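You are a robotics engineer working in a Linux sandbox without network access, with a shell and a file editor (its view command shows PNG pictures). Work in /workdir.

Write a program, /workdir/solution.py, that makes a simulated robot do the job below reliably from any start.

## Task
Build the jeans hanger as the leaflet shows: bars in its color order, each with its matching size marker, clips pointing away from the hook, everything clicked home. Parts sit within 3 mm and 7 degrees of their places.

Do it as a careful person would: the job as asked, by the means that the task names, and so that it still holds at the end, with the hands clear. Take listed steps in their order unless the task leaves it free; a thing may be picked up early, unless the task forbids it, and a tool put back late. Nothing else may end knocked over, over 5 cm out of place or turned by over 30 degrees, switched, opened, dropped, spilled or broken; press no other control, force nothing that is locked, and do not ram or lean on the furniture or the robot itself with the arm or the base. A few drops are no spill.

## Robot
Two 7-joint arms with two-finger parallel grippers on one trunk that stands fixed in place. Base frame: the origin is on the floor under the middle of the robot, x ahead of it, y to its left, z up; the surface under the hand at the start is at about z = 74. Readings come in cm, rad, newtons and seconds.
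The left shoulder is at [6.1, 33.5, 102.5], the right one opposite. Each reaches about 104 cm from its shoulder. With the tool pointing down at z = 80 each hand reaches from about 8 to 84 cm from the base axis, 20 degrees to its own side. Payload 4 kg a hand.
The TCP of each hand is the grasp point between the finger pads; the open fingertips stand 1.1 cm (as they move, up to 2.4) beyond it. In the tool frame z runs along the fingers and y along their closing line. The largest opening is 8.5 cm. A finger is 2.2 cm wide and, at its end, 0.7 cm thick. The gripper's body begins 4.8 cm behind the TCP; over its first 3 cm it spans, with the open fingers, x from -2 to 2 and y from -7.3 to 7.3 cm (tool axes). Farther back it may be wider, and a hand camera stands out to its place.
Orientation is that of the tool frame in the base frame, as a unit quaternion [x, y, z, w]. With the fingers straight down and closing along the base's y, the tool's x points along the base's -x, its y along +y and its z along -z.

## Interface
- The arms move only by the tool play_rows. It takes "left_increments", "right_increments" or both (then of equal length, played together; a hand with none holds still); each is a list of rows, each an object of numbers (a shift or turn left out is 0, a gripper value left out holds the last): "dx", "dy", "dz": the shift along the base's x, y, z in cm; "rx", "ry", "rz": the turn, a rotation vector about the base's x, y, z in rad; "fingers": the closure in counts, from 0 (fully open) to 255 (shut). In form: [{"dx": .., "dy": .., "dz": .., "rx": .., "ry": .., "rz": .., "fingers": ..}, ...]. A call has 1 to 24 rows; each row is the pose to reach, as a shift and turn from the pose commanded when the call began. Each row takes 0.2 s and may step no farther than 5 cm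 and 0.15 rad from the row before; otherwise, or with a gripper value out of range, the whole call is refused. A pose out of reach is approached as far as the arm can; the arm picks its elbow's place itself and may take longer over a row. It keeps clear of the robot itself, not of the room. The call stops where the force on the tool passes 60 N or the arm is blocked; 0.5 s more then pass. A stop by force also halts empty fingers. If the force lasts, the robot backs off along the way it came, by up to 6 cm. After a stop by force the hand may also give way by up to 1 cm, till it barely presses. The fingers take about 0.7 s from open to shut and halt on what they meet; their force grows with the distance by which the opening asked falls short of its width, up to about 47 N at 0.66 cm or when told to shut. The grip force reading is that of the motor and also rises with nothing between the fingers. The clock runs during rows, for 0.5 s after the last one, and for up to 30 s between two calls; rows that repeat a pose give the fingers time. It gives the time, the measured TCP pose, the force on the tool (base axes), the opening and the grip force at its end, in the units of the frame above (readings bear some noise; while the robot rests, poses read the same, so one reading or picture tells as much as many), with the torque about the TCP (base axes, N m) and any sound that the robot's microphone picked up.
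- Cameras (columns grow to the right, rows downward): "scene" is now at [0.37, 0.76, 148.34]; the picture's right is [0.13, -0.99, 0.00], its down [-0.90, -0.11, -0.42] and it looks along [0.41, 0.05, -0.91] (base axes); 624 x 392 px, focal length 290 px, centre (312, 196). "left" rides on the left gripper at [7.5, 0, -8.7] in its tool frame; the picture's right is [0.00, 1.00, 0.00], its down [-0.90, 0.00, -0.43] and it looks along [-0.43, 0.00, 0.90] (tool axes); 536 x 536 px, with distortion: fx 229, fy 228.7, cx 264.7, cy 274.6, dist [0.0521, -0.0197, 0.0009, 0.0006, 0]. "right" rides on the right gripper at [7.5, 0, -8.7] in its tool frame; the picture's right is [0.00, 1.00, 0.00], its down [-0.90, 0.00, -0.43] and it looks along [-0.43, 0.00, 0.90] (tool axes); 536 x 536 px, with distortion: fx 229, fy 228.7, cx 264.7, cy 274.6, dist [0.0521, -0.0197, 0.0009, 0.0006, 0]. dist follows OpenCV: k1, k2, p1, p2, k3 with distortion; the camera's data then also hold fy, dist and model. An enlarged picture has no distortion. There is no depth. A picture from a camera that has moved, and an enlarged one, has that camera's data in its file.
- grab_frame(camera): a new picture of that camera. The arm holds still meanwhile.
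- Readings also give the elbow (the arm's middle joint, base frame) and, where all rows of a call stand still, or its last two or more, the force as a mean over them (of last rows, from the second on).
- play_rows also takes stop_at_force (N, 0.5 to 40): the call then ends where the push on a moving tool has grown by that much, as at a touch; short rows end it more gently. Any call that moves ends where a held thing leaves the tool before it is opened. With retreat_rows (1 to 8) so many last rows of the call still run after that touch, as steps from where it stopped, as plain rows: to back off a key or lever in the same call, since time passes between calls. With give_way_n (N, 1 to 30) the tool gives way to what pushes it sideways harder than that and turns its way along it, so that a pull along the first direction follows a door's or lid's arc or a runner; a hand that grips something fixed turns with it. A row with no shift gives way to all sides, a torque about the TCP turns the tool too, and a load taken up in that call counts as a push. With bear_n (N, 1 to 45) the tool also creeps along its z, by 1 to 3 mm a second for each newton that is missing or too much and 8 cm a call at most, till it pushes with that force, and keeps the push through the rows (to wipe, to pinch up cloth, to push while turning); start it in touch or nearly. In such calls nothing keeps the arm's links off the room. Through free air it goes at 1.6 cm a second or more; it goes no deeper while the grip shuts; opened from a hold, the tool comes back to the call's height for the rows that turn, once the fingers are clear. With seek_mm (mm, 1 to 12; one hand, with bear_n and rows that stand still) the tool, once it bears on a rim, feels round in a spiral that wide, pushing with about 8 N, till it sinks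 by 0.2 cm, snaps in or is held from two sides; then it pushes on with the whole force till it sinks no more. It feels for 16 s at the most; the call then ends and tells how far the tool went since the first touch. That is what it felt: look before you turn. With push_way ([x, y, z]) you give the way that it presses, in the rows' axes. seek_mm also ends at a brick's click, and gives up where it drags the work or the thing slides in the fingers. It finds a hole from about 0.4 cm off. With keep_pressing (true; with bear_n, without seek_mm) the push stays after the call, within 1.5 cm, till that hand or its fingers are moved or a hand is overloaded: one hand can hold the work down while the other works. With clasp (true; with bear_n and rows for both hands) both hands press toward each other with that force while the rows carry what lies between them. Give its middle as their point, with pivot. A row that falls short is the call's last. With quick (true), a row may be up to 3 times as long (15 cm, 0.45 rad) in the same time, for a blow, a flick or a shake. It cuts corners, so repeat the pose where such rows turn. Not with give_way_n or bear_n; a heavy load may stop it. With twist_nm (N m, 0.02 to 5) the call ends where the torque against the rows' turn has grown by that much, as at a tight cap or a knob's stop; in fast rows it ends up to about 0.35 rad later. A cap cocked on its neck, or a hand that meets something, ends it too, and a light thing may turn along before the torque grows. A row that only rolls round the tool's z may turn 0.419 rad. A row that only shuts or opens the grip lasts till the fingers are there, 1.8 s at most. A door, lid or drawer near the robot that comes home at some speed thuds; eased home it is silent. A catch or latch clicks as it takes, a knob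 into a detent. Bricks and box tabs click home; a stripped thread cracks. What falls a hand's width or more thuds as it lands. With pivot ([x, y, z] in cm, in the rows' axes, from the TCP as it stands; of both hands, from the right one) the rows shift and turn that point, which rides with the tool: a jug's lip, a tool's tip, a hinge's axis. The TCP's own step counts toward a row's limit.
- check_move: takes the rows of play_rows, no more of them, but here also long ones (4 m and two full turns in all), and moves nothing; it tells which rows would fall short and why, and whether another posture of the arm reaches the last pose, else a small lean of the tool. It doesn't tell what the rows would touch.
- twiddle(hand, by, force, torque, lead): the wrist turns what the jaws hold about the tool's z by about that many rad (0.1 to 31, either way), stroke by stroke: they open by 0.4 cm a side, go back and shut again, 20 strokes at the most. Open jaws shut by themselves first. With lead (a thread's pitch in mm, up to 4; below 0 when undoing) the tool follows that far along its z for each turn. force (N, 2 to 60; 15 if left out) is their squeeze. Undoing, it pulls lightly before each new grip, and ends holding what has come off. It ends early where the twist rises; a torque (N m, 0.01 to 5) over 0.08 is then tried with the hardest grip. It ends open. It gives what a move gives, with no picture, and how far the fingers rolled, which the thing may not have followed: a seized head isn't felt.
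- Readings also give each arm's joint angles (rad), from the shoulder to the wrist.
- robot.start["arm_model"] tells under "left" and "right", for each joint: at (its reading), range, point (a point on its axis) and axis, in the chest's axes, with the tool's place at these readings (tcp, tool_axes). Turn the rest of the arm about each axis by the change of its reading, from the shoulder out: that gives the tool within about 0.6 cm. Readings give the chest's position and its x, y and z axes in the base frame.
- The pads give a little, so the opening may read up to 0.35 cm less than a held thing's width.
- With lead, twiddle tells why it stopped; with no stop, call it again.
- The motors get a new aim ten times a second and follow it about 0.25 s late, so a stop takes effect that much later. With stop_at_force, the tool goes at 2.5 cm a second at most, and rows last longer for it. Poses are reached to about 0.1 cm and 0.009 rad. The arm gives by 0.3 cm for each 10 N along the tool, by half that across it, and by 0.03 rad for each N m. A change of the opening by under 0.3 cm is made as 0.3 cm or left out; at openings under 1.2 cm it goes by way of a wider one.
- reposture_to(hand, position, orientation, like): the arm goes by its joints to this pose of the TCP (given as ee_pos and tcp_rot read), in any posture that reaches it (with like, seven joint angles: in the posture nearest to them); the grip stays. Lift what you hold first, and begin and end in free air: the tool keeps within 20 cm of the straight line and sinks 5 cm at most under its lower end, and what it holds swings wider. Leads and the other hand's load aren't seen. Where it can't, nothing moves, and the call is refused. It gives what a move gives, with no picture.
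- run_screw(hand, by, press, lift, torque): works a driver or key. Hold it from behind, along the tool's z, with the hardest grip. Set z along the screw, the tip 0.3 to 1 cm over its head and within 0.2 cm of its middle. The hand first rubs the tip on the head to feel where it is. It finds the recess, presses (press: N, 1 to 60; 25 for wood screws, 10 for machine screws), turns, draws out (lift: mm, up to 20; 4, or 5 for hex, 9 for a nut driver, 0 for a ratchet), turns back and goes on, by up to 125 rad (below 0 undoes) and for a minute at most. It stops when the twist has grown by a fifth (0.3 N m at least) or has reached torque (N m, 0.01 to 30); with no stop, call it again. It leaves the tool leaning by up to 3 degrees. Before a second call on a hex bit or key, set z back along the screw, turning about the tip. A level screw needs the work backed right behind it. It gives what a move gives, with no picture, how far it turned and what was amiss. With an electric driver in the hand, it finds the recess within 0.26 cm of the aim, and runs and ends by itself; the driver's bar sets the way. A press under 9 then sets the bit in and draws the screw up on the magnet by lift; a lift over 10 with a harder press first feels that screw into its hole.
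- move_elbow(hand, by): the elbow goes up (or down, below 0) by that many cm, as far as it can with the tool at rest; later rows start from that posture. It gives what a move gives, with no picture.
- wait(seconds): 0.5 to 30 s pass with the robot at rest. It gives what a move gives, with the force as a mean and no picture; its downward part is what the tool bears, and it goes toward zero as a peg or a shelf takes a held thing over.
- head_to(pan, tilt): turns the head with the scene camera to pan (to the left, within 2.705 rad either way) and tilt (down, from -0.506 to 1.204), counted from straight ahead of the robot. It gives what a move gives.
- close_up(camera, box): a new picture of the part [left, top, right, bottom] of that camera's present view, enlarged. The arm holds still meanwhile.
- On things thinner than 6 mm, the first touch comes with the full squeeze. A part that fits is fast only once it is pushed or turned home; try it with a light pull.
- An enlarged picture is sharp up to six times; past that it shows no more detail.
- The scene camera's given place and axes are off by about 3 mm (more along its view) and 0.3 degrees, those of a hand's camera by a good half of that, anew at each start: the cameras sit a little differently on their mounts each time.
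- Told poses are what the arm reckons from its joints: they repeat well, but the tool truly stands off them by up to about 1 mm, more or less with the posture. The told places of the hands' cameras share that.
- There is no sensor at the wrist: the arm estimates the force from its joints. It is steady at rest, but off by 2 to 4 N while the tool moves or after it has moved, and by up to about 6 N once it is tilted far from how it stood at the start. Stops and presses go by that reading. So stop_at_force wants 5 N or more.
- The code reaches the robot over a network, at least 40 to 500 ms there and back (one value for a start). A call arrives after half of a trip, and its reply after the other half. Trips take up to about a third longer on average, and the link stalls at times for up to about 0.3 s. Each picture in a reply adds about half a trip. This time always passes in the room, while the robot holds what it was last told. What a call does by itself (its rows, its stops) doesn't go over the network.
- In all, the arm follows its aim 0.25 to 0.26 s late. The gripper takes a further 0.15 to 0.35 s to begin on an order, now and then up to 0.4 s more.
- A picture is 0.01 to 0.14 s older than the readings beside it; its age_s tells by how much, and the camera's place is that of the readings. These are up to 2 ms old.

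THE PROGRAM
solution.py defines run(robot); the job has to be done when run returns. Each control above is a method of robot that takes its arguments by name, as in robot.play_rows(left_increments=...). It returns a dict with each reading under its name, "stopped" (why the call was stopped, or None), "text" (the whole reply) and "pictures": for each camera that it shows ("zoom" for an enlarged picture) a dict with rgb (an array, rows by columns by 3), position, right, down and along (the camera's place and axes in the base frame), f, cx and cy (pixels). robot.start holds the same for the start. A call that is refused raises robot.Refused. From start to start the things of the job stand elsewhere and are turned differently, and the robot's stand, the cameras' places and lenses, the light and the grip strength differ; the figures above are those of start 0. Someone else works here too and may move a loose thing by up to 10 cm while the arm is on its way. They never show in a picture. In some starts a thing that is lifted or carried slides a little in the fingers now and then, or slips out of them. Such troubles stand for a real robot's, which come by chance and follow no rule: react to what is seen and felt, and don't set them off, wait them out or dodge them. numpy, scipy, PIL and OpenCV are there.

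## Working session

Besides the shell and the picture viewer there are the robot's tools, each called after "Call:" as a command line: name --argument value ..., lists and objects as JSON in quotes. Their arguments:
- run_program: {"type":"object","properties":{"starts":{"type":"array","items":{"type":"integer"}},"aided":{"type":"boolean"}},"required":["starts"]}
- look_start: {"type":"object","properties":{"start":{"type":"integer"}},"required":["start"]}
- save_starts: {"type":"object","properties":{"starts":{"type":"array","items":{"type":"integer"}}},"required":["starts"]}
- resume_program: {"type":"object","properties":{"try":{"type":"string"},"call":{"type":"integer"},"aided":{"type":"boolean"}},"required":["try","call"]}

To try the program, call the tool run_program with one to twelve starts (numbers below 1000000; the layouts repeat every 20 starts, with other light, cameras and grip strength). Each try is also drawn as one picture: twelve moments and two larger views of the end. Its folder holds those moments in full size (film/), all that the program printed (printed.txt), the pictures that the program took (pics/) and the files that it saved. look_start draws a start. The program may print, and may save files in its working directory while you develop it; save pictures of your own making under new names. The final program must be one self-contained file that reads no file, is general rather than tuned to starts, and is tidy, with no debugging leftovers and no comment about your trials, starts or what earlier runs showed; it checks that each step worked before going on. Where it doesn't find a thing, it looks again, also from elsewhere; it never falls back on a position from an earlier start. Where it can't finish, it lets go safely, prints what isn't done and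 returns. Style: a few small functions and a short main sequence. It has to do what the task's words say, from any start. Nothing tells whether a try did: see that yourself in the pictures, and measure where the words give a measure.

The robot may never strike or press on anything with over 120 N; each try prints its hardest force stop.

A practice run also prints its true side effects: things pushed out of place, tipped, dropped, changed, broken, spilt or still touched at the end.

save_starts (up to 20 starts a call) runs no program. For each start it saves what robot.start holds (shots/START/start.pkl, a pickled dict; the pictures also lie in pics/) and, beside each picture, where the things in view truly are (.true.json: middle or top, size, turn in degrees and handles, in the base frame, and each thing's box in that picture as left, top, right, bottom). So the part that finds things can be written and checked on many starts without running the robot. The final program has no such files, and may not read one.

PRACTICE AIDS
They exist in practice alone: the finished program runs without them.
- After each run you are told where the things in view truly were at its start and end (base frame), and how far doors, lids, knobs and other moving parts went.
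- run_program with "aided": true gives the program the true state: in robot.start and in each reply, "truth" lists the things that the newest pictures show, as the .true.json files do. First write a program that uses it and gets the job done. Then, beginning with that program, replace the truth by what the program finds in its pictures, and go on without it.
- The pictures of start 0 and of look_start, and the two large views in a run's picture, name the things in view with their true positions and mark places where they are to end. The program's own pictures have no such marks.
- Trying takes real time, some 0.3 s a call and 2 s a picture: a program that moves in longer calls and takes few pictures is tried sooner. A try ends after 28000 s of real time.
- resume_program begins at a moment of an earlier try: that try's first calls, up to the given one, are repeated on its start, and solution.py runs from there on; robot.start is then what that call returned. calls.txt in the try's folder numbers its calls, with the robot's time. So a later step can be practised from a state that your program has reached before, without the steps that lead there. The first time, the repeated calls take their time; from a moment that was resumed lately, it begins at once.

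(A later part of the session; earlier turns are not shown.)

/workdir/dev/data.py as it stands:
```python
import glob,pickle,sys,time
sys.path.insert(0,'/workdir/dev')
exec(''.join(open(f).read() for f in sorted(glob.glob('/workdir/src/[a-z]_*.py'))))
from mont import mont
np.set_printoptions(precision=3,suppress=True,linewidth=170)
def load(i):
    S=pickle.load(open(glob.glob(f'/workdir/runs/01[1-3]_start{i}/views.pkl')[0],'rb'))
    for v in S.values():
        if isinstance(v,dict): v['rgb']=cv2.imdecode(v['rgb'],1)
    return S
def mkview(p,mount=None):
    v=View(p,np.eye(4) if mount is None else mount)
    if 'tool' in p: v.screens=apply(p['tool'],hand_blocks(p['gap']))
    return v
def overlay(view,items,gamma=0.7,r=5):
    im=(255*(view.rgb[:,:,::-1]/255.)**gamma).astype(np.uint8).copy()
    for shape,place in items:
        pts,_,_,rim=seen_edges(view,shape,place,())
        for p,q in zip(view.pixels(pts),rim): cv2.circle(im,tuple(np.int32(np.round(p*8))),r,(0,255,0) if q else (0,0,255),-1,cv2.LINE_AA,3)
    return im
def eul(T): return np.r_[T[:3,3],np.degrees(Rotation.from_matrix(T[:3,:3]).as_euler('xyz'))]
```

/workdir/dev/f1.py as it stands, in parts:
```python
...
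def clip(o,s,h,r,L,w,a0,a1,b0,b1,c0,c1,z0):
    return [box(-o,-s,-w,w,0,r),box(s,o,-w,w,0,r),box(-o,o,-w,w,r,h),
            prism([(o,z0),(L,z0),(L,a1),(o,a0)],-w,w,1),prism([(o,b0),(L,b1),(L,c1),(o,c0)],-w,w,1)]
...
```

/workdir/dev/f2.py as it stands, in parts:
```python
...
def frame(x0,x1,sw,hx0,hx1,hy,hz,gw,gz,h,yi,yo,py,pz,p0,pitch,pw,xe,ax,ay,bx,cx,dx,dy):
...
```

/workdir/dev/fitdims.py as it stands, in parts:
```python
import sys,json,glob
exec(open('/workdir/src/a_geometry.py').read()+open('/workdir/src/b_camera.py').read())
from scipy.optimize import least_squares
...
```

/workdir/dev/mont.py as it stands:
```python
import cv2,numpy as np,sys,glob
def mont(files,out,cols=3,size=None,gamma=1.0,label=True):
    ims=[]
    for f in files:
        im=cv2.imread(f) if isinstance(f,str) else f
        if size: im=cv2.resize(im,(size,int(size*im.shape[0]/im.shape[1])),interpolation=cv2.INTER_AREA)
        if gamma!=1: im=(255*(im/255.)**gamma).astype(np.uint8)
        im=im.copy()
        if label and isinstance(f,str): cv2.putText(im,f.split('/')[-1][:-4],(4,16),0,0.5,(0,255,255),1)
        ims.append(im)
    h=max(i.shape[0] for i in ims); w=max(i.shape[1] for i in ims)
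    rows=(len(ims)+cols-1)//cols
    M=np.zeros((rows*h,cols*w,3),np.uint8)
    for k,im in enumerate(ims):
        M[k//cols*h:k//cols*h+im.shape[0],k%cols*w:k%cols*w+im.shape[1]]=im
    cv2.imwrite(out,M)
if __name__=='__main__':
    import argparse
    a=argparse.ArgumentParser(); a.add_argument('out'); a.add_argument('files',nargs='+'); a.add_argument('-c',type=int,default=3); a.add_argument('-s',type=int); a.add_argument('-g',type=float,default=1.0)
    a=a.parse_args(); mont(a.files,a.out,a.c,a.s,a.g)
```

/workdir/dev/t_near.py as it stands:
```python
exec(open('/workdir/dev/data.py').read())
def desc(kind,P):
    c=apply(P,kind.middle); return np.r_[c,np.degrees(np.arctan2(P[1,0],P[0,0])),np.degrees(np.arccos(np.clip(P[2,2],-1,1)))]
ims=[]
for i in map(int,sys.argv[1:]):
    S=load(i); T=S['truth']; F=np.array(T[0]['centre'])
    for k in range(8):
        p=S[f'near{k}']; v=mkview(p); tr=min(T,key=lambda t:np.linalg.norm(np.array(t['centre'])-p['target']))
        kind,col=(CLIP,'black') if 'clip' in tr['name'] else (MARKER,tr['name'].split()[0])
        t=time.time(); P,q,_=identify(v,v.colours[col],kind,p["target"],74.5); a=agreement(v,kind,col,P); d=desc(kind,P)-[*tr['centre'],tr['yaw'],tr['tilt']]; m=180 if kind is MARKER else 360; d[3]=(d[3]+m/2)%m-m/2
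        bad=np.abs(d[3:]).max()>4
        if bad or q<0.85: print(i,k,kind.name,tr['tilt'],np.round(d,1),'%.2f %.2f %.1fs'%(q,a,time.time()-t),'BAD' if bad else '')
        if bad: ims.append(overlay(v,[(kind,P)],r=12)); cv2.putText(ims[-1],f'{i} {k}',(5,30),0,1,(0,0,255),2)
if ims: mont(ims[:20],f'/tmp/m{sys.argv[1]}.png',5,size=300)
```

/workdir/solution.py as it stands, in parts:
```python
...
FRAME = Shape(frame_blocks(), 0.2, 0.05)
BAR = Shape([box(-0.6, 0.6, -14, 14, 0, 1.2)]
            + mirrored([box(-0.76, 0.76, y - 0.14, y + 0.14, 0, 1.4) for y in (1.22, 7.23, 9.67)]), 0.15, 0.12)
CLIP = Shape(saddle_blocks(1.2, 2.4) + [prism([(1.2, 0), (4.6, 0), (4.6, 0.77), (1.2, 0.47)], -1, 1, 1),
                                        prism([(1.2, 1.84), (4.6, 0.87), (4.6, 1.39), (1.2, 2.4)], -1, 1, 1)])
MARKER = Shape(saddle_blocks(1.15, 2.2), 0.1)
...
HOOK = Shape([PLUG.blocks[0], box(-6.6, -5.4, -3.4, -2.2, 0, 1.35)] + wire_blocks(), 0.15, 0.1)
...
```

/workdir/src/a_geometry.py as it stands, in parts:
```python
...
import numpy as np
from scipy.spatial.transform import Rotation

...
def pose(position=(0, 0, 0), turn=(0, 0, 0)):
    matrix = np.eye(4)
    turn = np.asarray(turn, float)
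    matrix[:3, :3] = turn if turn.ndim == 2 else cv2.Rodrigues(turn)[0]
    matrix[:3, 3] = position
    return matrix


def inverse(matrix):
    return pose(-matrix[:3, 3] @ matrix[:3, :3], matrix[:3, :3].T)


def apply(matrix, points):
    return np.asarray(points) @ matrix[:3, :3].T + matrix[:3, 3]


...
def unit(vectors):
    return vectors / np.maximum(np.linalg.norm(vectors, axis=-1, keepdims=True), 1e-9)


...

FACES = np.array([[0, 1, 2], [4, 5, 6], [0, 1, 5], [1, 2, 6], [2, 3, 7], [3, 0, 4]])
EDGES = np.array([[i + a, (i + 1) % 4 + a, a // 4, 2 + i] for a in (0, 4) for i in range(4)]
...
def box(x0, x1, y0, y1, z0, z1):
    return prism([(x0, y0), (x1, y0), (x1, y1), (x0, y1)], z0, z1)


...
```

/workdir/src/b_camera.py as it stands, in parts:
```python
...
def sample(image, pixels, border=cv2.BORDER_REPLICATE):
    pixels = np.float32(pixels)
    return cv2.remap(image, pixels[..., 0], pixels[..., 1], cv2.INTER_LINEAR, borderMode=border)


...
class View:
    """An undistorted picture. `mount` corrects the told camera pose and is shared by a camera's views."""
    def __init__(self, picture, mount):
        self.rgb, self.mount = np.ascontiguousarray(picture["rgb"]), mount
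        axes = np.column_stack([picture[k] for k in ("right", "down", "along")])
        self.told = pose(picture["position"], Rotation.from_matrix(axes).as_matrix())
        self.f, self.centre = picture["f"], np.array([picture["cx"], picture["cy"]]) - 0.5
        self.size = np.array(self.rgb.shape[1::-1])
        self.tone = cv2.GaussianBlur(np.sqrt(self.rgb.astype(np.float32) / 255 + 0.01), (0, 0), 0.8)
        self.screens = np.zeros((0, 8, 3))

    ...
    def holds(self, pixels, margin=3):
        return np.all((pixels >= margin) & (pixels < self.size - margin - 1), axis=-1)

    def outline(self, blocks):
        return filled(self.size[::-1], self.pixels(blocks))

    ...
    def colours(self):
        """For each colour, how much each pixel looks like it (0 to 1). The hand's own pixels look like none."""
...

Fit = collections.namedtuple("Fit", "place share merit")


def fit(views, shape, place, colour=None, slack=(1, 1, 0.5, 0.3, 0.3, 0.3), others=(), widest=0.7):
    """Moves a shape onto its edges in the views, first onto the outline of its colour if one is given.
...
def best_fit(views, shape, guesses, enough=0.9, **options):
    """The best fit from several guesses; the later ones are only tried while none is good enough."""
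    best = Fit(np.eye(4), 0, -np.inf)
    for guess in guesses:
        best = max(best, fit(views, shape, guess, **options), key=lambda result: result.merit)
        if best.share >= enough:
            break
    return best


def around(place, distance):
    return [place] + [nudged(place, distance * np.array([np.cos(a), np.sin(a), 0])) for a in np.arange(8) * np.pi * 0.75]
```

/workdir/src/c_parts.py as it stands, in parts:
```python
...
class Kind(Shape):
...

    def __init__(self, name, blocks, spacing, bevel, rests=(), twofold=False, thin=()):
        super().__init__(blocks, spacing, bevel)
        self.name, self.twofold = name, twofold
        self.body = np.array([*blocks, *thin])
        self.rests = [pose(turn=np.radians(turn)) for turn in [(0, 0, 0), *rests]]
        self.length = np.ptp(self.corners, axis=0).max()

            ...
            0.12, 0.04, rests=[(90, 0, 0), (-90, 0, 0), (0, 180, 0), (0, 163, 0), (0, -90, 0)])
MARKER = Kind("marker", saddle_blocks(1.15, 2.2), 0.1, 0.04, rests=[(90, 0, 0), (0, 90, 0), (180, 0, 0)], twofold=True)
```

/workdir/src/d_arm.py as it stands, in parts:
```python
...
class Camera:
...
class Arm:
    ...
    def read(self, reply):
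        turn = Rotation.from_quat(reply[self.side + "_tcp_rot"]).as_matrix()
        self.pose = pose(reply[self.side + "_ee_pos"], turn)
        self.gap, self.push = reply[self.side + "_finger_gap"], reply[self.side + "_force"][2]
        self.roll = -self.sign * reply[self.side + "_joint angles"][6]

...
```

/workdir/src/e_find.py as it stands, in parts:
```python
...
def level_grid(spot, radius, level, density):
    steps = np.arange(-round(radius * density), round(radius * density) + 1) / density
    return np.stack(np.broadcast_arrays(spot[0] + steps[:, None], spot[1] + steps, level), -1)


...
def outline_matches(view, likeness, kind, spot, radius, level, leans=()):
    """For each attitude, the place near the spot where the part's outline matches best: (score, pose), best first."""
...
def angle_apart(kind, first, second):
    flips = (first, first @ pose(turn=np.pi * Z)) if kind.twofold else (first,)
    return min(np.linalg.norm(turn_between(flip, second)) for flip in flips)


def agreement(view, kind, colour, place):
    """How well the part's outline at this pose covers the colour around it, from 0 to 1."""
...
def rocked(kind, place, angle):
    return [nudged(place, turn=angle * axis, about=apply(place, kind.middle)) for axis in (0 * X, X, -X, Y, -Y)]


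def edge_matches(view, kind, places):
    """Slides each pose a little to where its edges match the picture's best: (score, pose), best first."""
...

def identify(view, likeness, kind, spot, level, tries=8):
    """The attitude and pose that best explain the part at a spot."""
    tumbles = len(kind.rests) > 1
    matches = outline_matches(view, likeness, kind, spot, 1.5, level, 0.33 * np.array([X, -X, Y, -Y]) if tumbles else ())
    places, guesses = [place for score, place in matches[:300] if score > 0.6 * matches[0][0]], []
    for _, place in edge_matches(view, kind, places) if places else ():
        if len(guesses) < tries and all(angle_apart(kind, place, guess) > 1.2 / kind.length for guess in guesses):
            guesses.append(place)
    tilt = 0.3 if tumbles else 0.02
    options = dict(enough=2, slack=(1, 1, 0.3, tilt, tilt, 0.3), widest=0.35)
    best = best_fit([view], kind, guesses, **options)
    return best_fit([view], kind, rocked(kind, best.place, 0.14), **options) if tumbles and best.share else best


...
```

View /tmp/m.png

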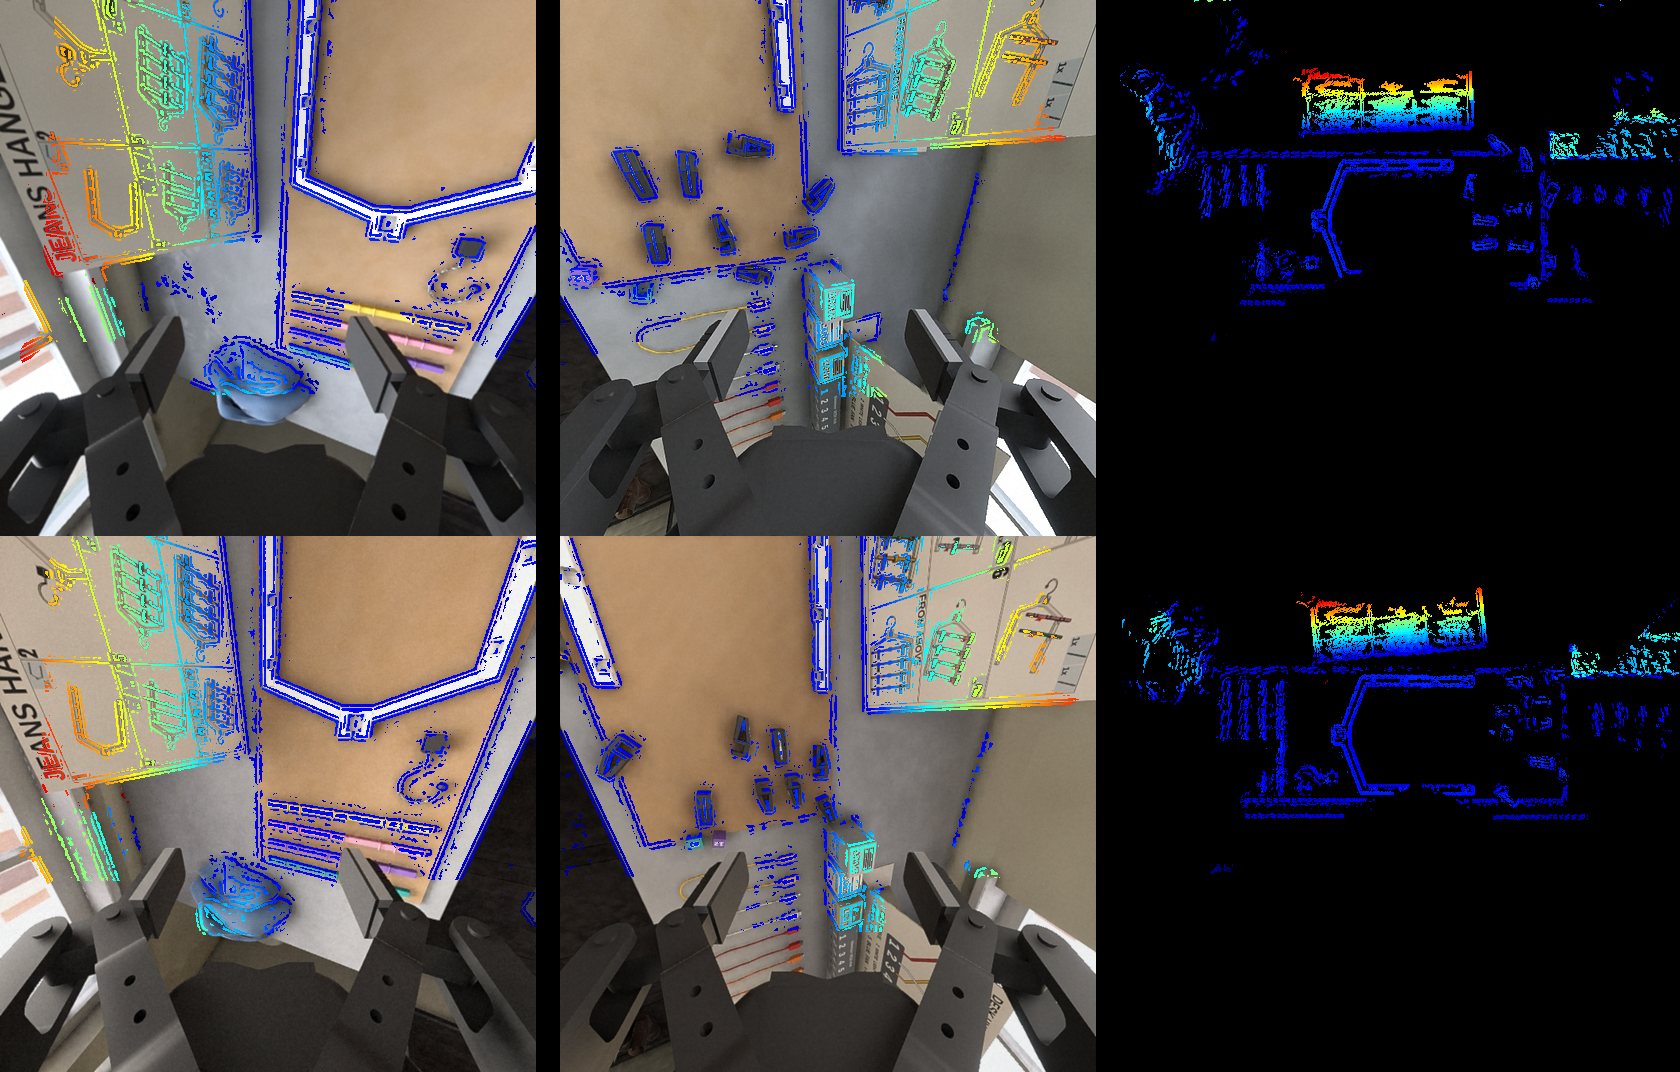

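```bash
cd /workdir; python3 - <<'E'
import re
s=open('src/e_find.py').read()
s=s[:s.index('def identify(')]
s+='''def print_seen(view, likeness, kind, place):
    """The share of the part's printed patch that shows another colour than the part's own."""
    if not len(kind.printed) or unit(view.pose[:3, 3] - place[:3, 3]) @ place[:3, 2] < 0.3:
        return 0
    return 1 - sample(likeness, view.pixels(apply(place, kind.printed))[None]).mean()


def identify(view, colour, kind, spot, level, radius=1.5, known=()):
    """The attitude and pose that best explain the part near a spot, beside things whose blocks are known."""
    likeness, tumbles = view.colours[colour] * (1 - view.outline(np.concatenate([NOTHING, *known]))), len(kind.rests) > 1
    matches = outline_matches(view, likeness, kind, spot, radius, level, 0.33 * np.array([X, -X, Y, -Y]) if tumbles else ())
    places, guesses = [place for score, place in matches[:300] if score > 0.6 * matches[0][0]], []
    for _, place in edge_matches(view, kind, places) if places else ():
        if len(guesses) < 16 and all(angle_apart(kind, place, guess) > 0.8 / kind.length for guess in guesses):
            guesses.append(place)
    tilt, best = 0.3 if tumbles else 0.02, NO_FIT
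    for _ in range(1 + tumbles):
        for guess in guesses:
            found = fit([view], kind, guess, slack=(1, 1, 0.4, tilt, tilt, 0.3), others=known, widest=0.35)
            merit = found.merit + 400 * min(print_seen(view, likeness, kind, found.place), 0.2)
            best = max(best, found._replace(merit=merit), key=lambda result: result.merit)
        guesses = rocked(kind, best.place, 0.14) if guesses else ()
    return best


def standing_points(views, lowest):
    """Points of whatever stands higher than `lowest`, from the first view's edges matched in the other views."""
    first, depths = views[0], 1 / np.linspace(1 / 14, 1 / 90, 130)
    pixels = np.stack(np.meshgrid(*map(np.arange, first.size)), -1)
    rays = np.float32(np.dstack([(pixels - first.centre) / first.f, np.ones(first.size[::-1])]))
    details = [view.tone - cv2.GaussianBlur(view.tone, (0, 0), 3) for view in views]
    costs = np.zeros((len(depths), *first.size[::-1]), np.float32)
    for cost, depth in zip(costs, depths):
        for view, detail in zip(views[1:], details[1:]):
            moved = sample(detail, view.pixels(apply(first.pose, depth * rays)))
            cost += cv2.blur(np.sum((moved - details[0]) ** 2, -1), (7, 7))
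    best, least, edge = costs.argmin(0), costs.min(0), np.sum(details[0] ** 2, -1)
    rival = np.where(np.abs(np.arange(len(depths))[:, None, None] - best) > 4, costs, np.inf).min(0)
    texture = cv2.blur(edge, (7, 7))
    sure = (texture > 2e-4) & (edge > texture) & (least < 0.6 * texture) & (rival > 2 * least) & (best > 0)
    points = apply(first.pose, depths[best, None] * rays)[sure & (first.outline(first.screens) == 0)]
    points = points[points[:, 2] > lowest]
    return points[cKDTree(points).query(points, 15)[0][:, -1] < 0.8]


def columns_under(points, ground):
    """Points on a grid of 1 cm that fill the room between these points and the ground."""
    tops = np.unique(np.round(points), axis=0)
    return np.unique(np.vstack([NOTHING[:, 0]] + [(tops - k * Z)[tops[:, 2] - k > ground] for k in range(40)]), axis=0)
'''
open('src/e_find.py','w').write(s)
s=open('src/b_camera.py').read()
s=s.replace('''Fit = collections.namedtuple("Fit", "place share merit")
''','''Fit = collections.namedtuple("Fit", "place share merit")
NO_FIT = Fit(np.eye(4), 0, -np.inf)
''').replace("best = Fit(np.eye(4), 0, -np.inf)","best = NO_FIT").replace("self.screens = np.zeros((0, 8, 3))","self.screens = NOTHING")
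open('src/b_camera.py','w').write(s)
s=open('src/a_geometry.py').read()
s=s.replace("from scipy.spatial.transform","from scipy.spatial import cKDTree\nfrom scipy.spatial.transform").replace("FACES = np.array(","NOTHING = np.zeros((0, 8, 3))\nFACES = np.array(")
open('src/a_geometry.py','w').write(s)
s=open('src/c_parts.py').read()
s=s.replace("twofold=False, thin=()):","twofold=False, thin=(), printed=()):").replace("self.name, self.twofold = name, twofold","self.name, self.twofold, self.printed = name, twofold, np.array(printed)")
s=s.replace("rests=[(90, 0, 0), (0, 90, 0), (180, 0, 0)], twofold=True)","rests=[(90, 0, 0), (0, 90, 0), (180, 0, 0)], twofold=True,\n              printed=[(x / 10, y / 10, 2.2) for x in range(-5, 6) for y in range(-5, 6)])")
open('src/c_parts.py','w').write(s)
s=open('dev/t_near.py').read()
s=s.replace('identify(v,v.colours[col],kind,p["target"],74.5)','identify(v,col,kind,p["target"],74.4)').replace("'%.2f %.2f %.1fs'%(q,a,time.time()-t)","'%.2f %.2f %.2f %.1fs'%(q,a,print_seen(v,v.colours[col],kind,P),time.time()-t)")
open('dev/t_near.py','w').write(s)
E
export OMP_NUM_THREADS=1; (python3 dev/t_near.py 0 1 2 3 4 5 6 7 8 9 > /tmp/a.txt &  python3 dev/t_near.py 10 11 12 13 14 15 16 17 18 19 > /tmp/b.txt; wait); cat /tmp/a.txt /tmp/b.txt
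```

```text
2 2 marker 0 [-0.1  0.2  0.  -0.4  6.4] 0.92 0.77 0.39 1.2s BAD
10 6 clip 0 [-0.1  0.1 -0.1 -0.3  4.2] 1.00 0.52 0.00 1.6s BAD
15 0 marker 0 [-0.   0.2  0.1 -0.9  8.2] 0.94 0.79 0.38 1.3s BAD
19 1 marker 0 [-0.2 -0.  -0.1 -0.7  4.6] 1.00 0.81 0.39 1.3s BAD
```

```bash
cd /workdir; cat > /tmp/v.py <<'E'
exec(open('/workdir/dev/data.py').read())
ims=[]
for i in (0,9,14):
    S=load(i); v=mkview(S['leaflet']); ims.append(v.rgb[:,:,::-1])
    p=S['tile3']; 
for i in (0,9,14):
    S=load(i); v=mkview(S['leaflet']); c=v.colours
    ims.append(np.uint8(np.clip(sum(c[k][...,None]*np.array(b) for k,b in dict(pink=(150,100,255),teal=(160,200,0),yellow=(0,220,255),purple=(255,0,150)).items()),0,255)))
mont(ims,'/tmp/m.png',3)
E
python3 /tmp/v.py
```

```text
(no output)
```

View /tmp/m.png

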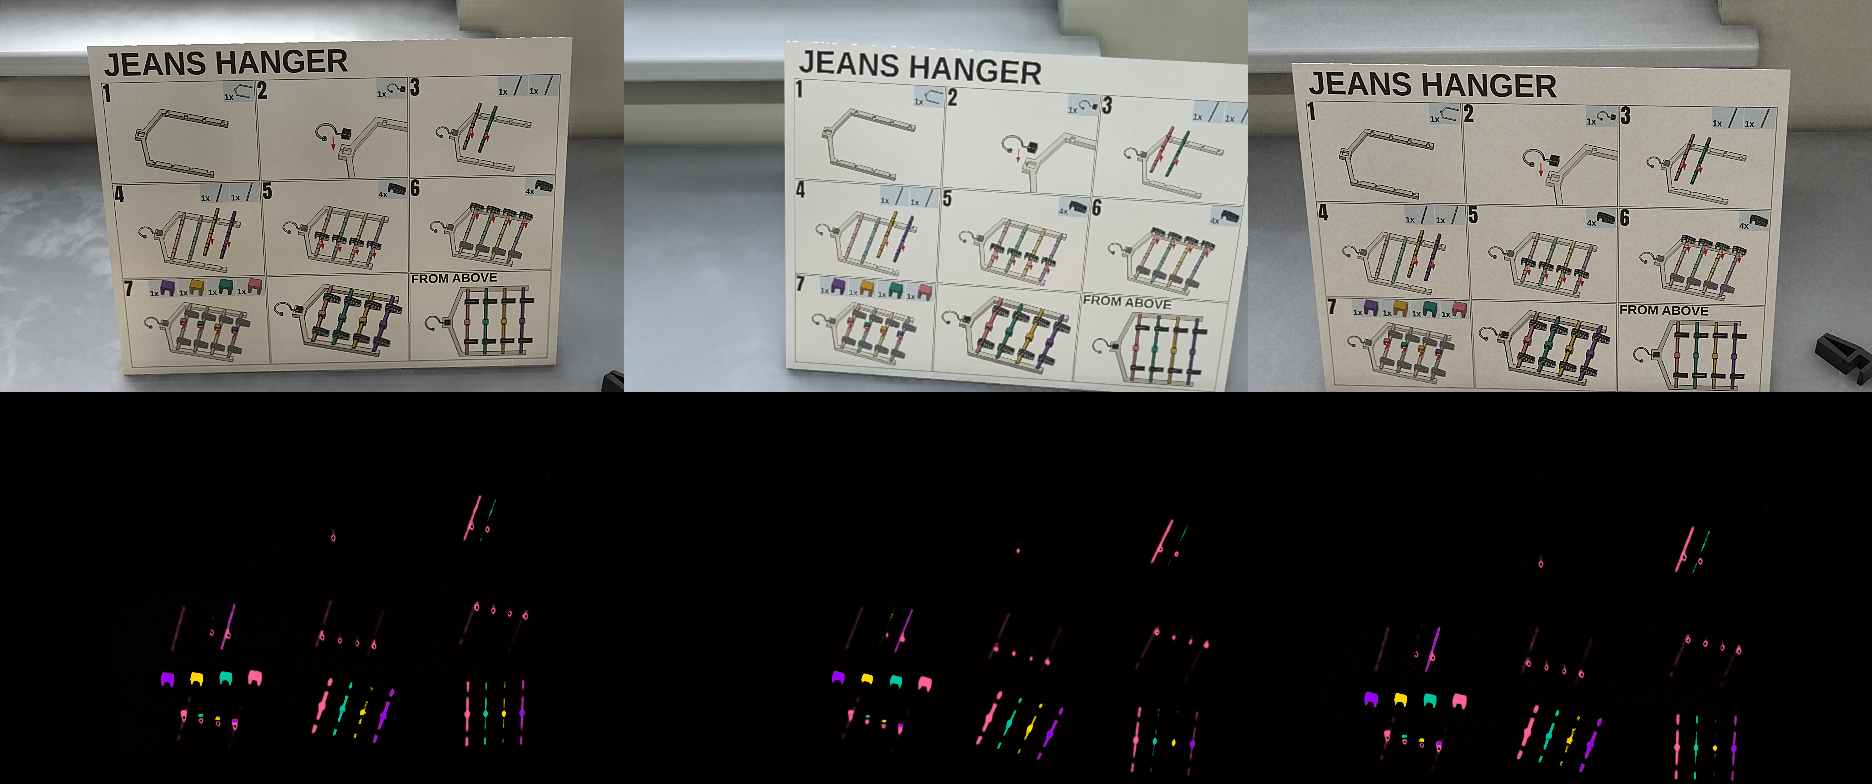

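```bash
cd /workdir; cat > src/f_bench.py <<'E'


# ---------------------------------------------------------------- what lies where

COLOURS = ("pink", "teal", "yellow", "purple")
TABLE = 74.0
WORK_AREA = box(16, 84, -62, 66, TABLE, TABLE + 1)


class Unfinished(Exception):
    """The job can't go on."""


class Part:
    def __init__(self, kind, colour, place=None):
        self.kind, self.colour, self.place, self.seat = kind, colour, place, None
        self.name = f"{colour} {kind.name}"

    @property
    def middle(self):
        return apply(self.place, self.kind.middle)


class Bench:
    """The robot's arms and scene camera, and what is known of the table."""

    def __init__(self, robot):
        self.robot, self.arms = robot, [Arm(robot, "left"), Arm(robot, "right")]
        self.scene, self.board, self.level = None, None, TABLE + 0.5
        self.frame, self.parts = Part(FRAME, "white"), []
        self.standing = NOTHING[:, 0]

    def set_frame(self, place):
        self.frame.place = place
        for part in self.parts:
            if part.seat is not None:
                part.place = place @ part.seat

    def others(self, part=None):
        return [other for other in (self.frame, *self.parts) if other is not part and other.place is not None]

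    def blocks(self, part=None, spot=None):
        """The blocks of all other parts, or of those near a spot."""
        near = [other for other in self.others(part)
                if spot is None or np.linalg.norm(other.middle - spot) < other.kind.length / 2 + 6]
        return [apply(other.place, other.kind.blocks) for other in near]

    def inside_board(self, spot):
        """How far the spot lies inside the edge of the board that the kit lies on."""
        return cv2.pointPolygonTest(self.board, (float(spot[0]), float(spot[1])), True)


def find_frame(bench):
    """Finds the frame with the scene camera and tells whether it did."""
    whole, middle = bench.scene.close_up(), WORK_AREA.mean(0)
    likeness = whole.colours["white"] * whole.outline([WORK_AREA])
    for _, rough in outline_matches(whole, likeness, FRAME, middle, 35, bench.level)[:3]:
        view = bench.scene.close_up(apply(rough, FRAME.corners * 1.25))
        found = best_fit([view], FRAME, around(rough, 0.5), slack=(1, 1, 0.01, 0.001, 0.001, 0.1))
        if found.share > 0.7:
            bench.set_frame(found.place)
            return True
    return False


def find_board(bench):
    """The outline of the board under the frame."""
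    view, grid = bench.scene.close_up(WORK_AREA), level_grid(bench.frame.middle, 60, bench.level, 3)
    looks = sample(view.colours["board"], view.pixels(grid), cv2.BORDER_CONSTANT)
    _, labels = cv2.connectedComponents(cv2.morphologyEx(np.uint8(looks > 0.5), cv2.MORPH_OPEN, np.ones((4, 4))))
    spots = grid[labels == np.bincount(labels[labels > 0], minlength=2).argmax(), :2]
    return cv2.boxPoints(cv2.minAreaRect(np.float32(spots)))


def believed(view, part, found):
    return found.share > 0.72 and agreement(view, part.kind, part.colour, found.place) > 0.25


def search(bench, part, whole):
    """Looks for a part all over a view of the scene camera, closely at the likeliest spots. Tells if it was found."""
    kind, part.place = part.kind, None
    known = [blocks for blocks, other in zip(bench.blocks(), bench.others()) if other.colour == part.colour]
    likeness = whole.colours[part.colour] * whole.outline([WORK_AREA])
    for _ in range(5):
        likeness[cv2.dilate(whole.outline(np.concatenate([NOTHING, *known])), np.ones((3, 3))) > 0] = 0
        matches = outline_matches(whole, likeness, kind, WORK_AREA.mean(0), 64, bench.level)
        if not matches or matches[0][0] < 0.15:
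            break
        spot, half = apply(matches[0][1], kind.middle), kind.length / 2 + 4
        view = bench.scene.close_up(spot + box(-half, half, -half, half, 0, 0))
        found = identify(view, part.colour, kind, spot, bench.level, 2, bench.blocks(part, spot))
        if believed(view, part, found):
            part.place = found.place
            return True
        known.append(apply(matches[0][1], kind.blocks))
    return False


def read_leaflet(view, spot):
    """The bars' colours from the hook outward as the leaflet's last panel shows them, or None."""
    scale, masks = view.scale(spot), [np.float32(view.colours[colour] > 0.6) for colour in COLOURS]
    window = (round(7 * scale), round(3 * scale))
    least = np.min([cv2.boxFilter(mask, -1, window, normalize=False) for mask in masks], 0)
    count, _, _, middles = cv2.connectedComponentsWithStats(np.uint8(least > 0.04 * scale ** 2))
    if count < 2:
        return None
    middle = max(middles[1:], key=lambda panel: panel[0])
    inked = [np.argwhere(mask)[:, ::-1] for mask in masks]
    strokes = np.array([np.median(ink[np.all(np.abs(ink - middle) < (5 * scale, 2 * scale), 1)], 0) for ink in inked])
    order = np.argsort(strokes[:, 0])
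    pitch = (strokes[order[-1]] - strokes[order[0]]) / 3
    if np.abs(np.diff(strokes[order, 0]) - pitch[0]).max() > 0.25 * pitch[0]:
        return None
    beyond = strokes.mean(0) + np.array([[-2.58], [2.58]]) * pitch
    left, right = sample(cv2.GaussianBlur(view.tone, (0, 0), 0.3 * scale), beyond[None])[0].sum(1)
    return [COLOURS[k] for k in (order if left < right else order[::-1])]
E
cat > dev/t_survey.py <<'E'
exec(open('/workdir/dev/data.py').read())
class FakeScene:
    def __init__(s,S): s.S=S; s.n=0
    def close_up(s,camera,box):
        s.n+=1; W=s.S['scene']; l,t,r,b=box; f=W['f']*624/(r-l)
        p=dict(W,f=f,cx=(W['cx']-l)*f/W['f'],cy=(W['cy']-t)*f/W['f'])
        v=View(p,np.eye(4)); px=np.stack(np.meshgrid(np.arange(624),np.arange(392)),-1)
        pts=apply(v.pose,np.dstack([(px-v.centre)/v.f,np.ones((392,624))])*50)
        out=np.zeros((392,624,3),np.uint8)
        for q in sorted([s.S[k] for k in ('scene','tile0','tile1','tile2','tile3','leaflet')],key=lambda q:q['f']):
            u=View(q,np.eye(4)); pp=u.pixels(pts); src=u.rgb if u.f<1.3*f else cv2.GaussianBlur(u.rgb,(0,0),0.4*u.f/f)
            m=u.holds(pp,1); out[m]=sample(src,pp)[m]
        p['rgb']=out; return dict(pictures=dict(zoom=p))
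def desc(kind,P):
    c=apply(P,kind.middle); return np.r_[c,np.degrees(np.arctan2(P[1,0],P[0,0])),np.degrees(np.arccos(np.clip(P[2,2],-1,1)))]
def fake_bench(S):
    b=Bench.__new__(Bench); r=FakeScene(S); b.robot=r; b.scene=Camera(r,'scene',S['scene']); b.level=74.6; b.frame,b.parts=Part(FRAME,'white'),[]; return b
if __name__=='__main__':
  for i in map(int,sys.argv[1:]):
    S=load(i); b=fake_bench(S); t=time.time(); T=S['truth']
    ok=find_frame(b); d=np.array(T[0]['centre'])-b.frame.middle
    c=pose(d); b.scene.mount[:]=inverse(b.scene.whole.told)@c@b.scene.whole.told; b.set_frame(c@b.frame.place)
    b.board=find_board(b)
    v=mkview(S['leaflet']); order=read_leaflet(v,b.frame.middle+[25,0,5])
    print(i,ok,np.round(d,1),np.round(np.r_[b.board.min(0),b.board.max(0)]-np.tile(b.frame.middle[:2],2),1),order and ''.join(o[:2] for o in order),'%.1fs'%(time.time()-t))
    b.parts=[Part(BAR,c) for c in COLOURS]+[Part(MARKER,c) for c in COLOURS]+[Part(CLIP,'black') for _ in range(8)]+[Part(HOOK,'black')]
    whole=b.scene.close_up(WORK_AREA); n=b.robot.n
    for p in b.parts:
        if not search(b,p,whole): print('   MISSING',p.name); continue
        c=[t for t in T if p.kind.name in t['name'] and (p.colour=='black' or p.colour in t['name'])]
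        if not c: print('   no truth',p.name,np.round(desc(p.kind,p.place),1)); continue
        tr=min(c,key=lambda t:np.linalg.norm(t['centre']-p.middle)); d=desc(p.kind,p.place)-[*tr['centre'],tr['yaw'],tr['tilt']]; m=180 if p.kind.twofold else 360; d[3]=(d[3]+m/2)%m-m/2
        if p.kind is HOOK: d[:2]*=np.linalg.norm(d[:2])>3
        if np.abs(d[3:]).max()>8 or np.abs(d[:3]).max()>0.7: print('   BAD',p.name,tr['tilt'],np.round(d,1))
    print('   pics',b.robot.n-n,'%.0fs'%(time.time()-t))
    pickle.dump(dict(frame=b.frame.place,board=b.board,parts=[(p.kind.name,p.colour,p.place) for p in b.parts]),open(f'/workdir/dev/cache/survey{i}.pkl','wb'))
E
mkdir -p dev/cache; export OMP_NUM_THREADS=1; (python3 dev/t_survey.py 0 1 2 3 > /tmp/a.txt 2>&1 &  python3 dev/t_survey.py 10 11 12 13 > /tmp/b.txt 2>&1; wait); cat /tmp/a.txt /tmp/b.txt
```

```text
0 True [-0.1 -0.2 -0. ] [-16.3 -40.3  17.   21.3] piteyepu 0.9s
   BAD teal bar 0 [ 0.1  0.6 -0.8 -0.7  1.9]
   BAD purple bar 0 [ 0.   0.5 -0.7 -0.5  1.7]
   no truth yellow marker [ 26.9 -11.   75.2  34.4   0.6]
   no truth purple marker [ 29.4 -33.8  75.6  79.3   1. ]
   MISSING black hook
   pics 22 29s
1 True [-0.4 -0.6  0. ] [-16.3 -39.7  16.7  46.7] piteyepu 1.0s
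   BAD teal bar 0 [ 0.1  0.5 -0.7 -0.7  2.5]
   no truth yellow marker [ 31.9 -13.7  74.7  32.4   0.8]
   no truth purple marker [ 39.  -31.3  75.3 144.7   2.1]
   BAD black clip 90 [ 0.5 -0.  -0.7  0.2 -0.2]
   BAD black clip 90 [ 0.5 -0.1 -0.7 -0.  -0.4]
   BAD black clip 90 [ 0.8 -0.1 -0.9  0.3 -0.3]
   BAD black clip 93 [ 0.7 -0.2 -1.   0.8 -0.1]
   MISSING black hook
   pics 22 29s
2 True [-0.7 -0.2 -0. ] [-16.3 -40.   16.7  47. ] piteyepu 1.5s
   no truth yellow marker [ 36.9 -26.7  75.5  70.3  18.3]
   no truth purple marker [ 37.5 -33.2  75.5 175.   19.6]
   BAD black clip 90 [ 0.4 -0.5 -0.8 -0.4  0.1]
   BAD black clip 0 [ 0.5 -0.4 -0.7 -0.5  0.9]
   MISSING black clip
   MISSING black clip
   MISSING black hook
   pics 32 51s
3 True [-0.1  0.1 -0. ] [-16.8 -40.2  17.2  47. ] piteyepu 0.9s
   BAD teal bar 0 [ 0.2  0.7 -0.7 -0.9  2.7]
   no truth yellow marker [ 63.8 -19.6  74.9  92.3   0.9]
   no truth purple marker [ 36.3 -32.5  75.5  62.7  18.7]
   MISSING black clip
   MISSING black clip
   MISSING black clip
   MISSING black clip
   MISSING black clip
   MISSING black clip
   MISSING black hook
   pics 53 87s
10 True [-0.3 -0.8 -0. ] [-16.7 -40.1  17.1  46.8] piteyepu 1.5s
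   BAD teal bar 0 [ 0.2  0.7 -0.7 -0.7  2.7]
   MISSING yellow bar
   MISSING pink marker
   no truth yellow marker [ 43.2 -12.4  75.8   0.7  92.4]
   no truth purple marker [ 37.2 -23.8  75.6  90.    1.3]
   BAD black clip 90 [ 0.8 -0.2 -0.8  0.   1. ]
   MISSING black hook
   pics 27 35s
11 True [-0.2 -0.2 -0. ] [-16.3 -40.3  17.   13.3] piteyepu 1.5s
   BAD teal bar 0 [-0.   0.7 -0.8 -0.7  2.8]
   MISSING pink marker
   MISSING yellow marker
   no truth purple marker [ 32.5 -30.9  75.9  79.4  24.5]
   BAD black clip 90 [ 0.9 -0.4 -0.3 -0.2 -0.3]
   BAD black clip 88 [ 0.8 -0.5 -0.2 -0.   0.2]
   MISSING black hook
   pics 26 36s
12 True [ 0.  -0.5  0. ] [-16.4 -39.8  16.8  13.5] piteyepu 1.6s
   BAD teal bar 0 [ 0.1  0.5 -0.9 -0.5  2.5]
   BAD pink marker 0 [ 0.5 -0.1 -0.6  1.  86.5]
   no truth yellow marker [ 66.1 -22.7  74.8  49.6   0.8]
   no truth purple marker [ 31.7 -31.3  75.9  40.1  21.3]
   BAD black clip 90 [ 0.8  0.  -0.9  0.8 -0.5]
   BAD black clip 90 [ 0.7 -0.2 -0.9  0.5 -0.1]
   MISSING black clip
   MISSING black clip
   MISSING black hook
   pics 29 45s
13 True [ 0.8 -0.1 -0. ] [-16.3 -40.   16.7  46.7] piteyepu 1.0s
   BAD teal bar 0 [ 0.3  0.5 -0.7 -1.   2.5]
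   MISSING pink marker
   no truth yellow marker [ 22.7 -22.5  75.7  26.4  18.5]
   no truth purple marker [ 28.7 -39.6  75.4  18.5   1.1]
   MISSING black clip
   MISSING black clip
   MISSING black clip
   MISSING black clip
   MISSING black hook
   pics 47 74s
```

```bash
cd /workdir; cat > /tmp/v.py <<'E'
__name__='x'
exec(open('/workdir/dev/t_survey.py').read())
ims=[]
for i in (3,10,13):
    S=load(i); b=fake_bench(S); v=b.scene.close_up(WORK_AREA); c=v.colours
    im=v.rgb[:,:,::-1].copy(); cv2.polylines(im,[np.int32(v.pixels(WORK_AREA[:4]))],True,(0,255,0)); ims.append(im)
    ims.append(np.uint8(np.clip(sum(c[k][...,None]*np.array(b) for k,b in dict(pink=(150,100,255),teal=(160,200,0),yellow=(0,220,255),purple=(255,0,150)).items()),0,255)))
    ims.append(np.uint8(np.dstack([c['black']]*3)*255))
mont(ims,'/tmp/m.png',3)
E
python3 /tmp/v.py
```

```text
(no output)
```

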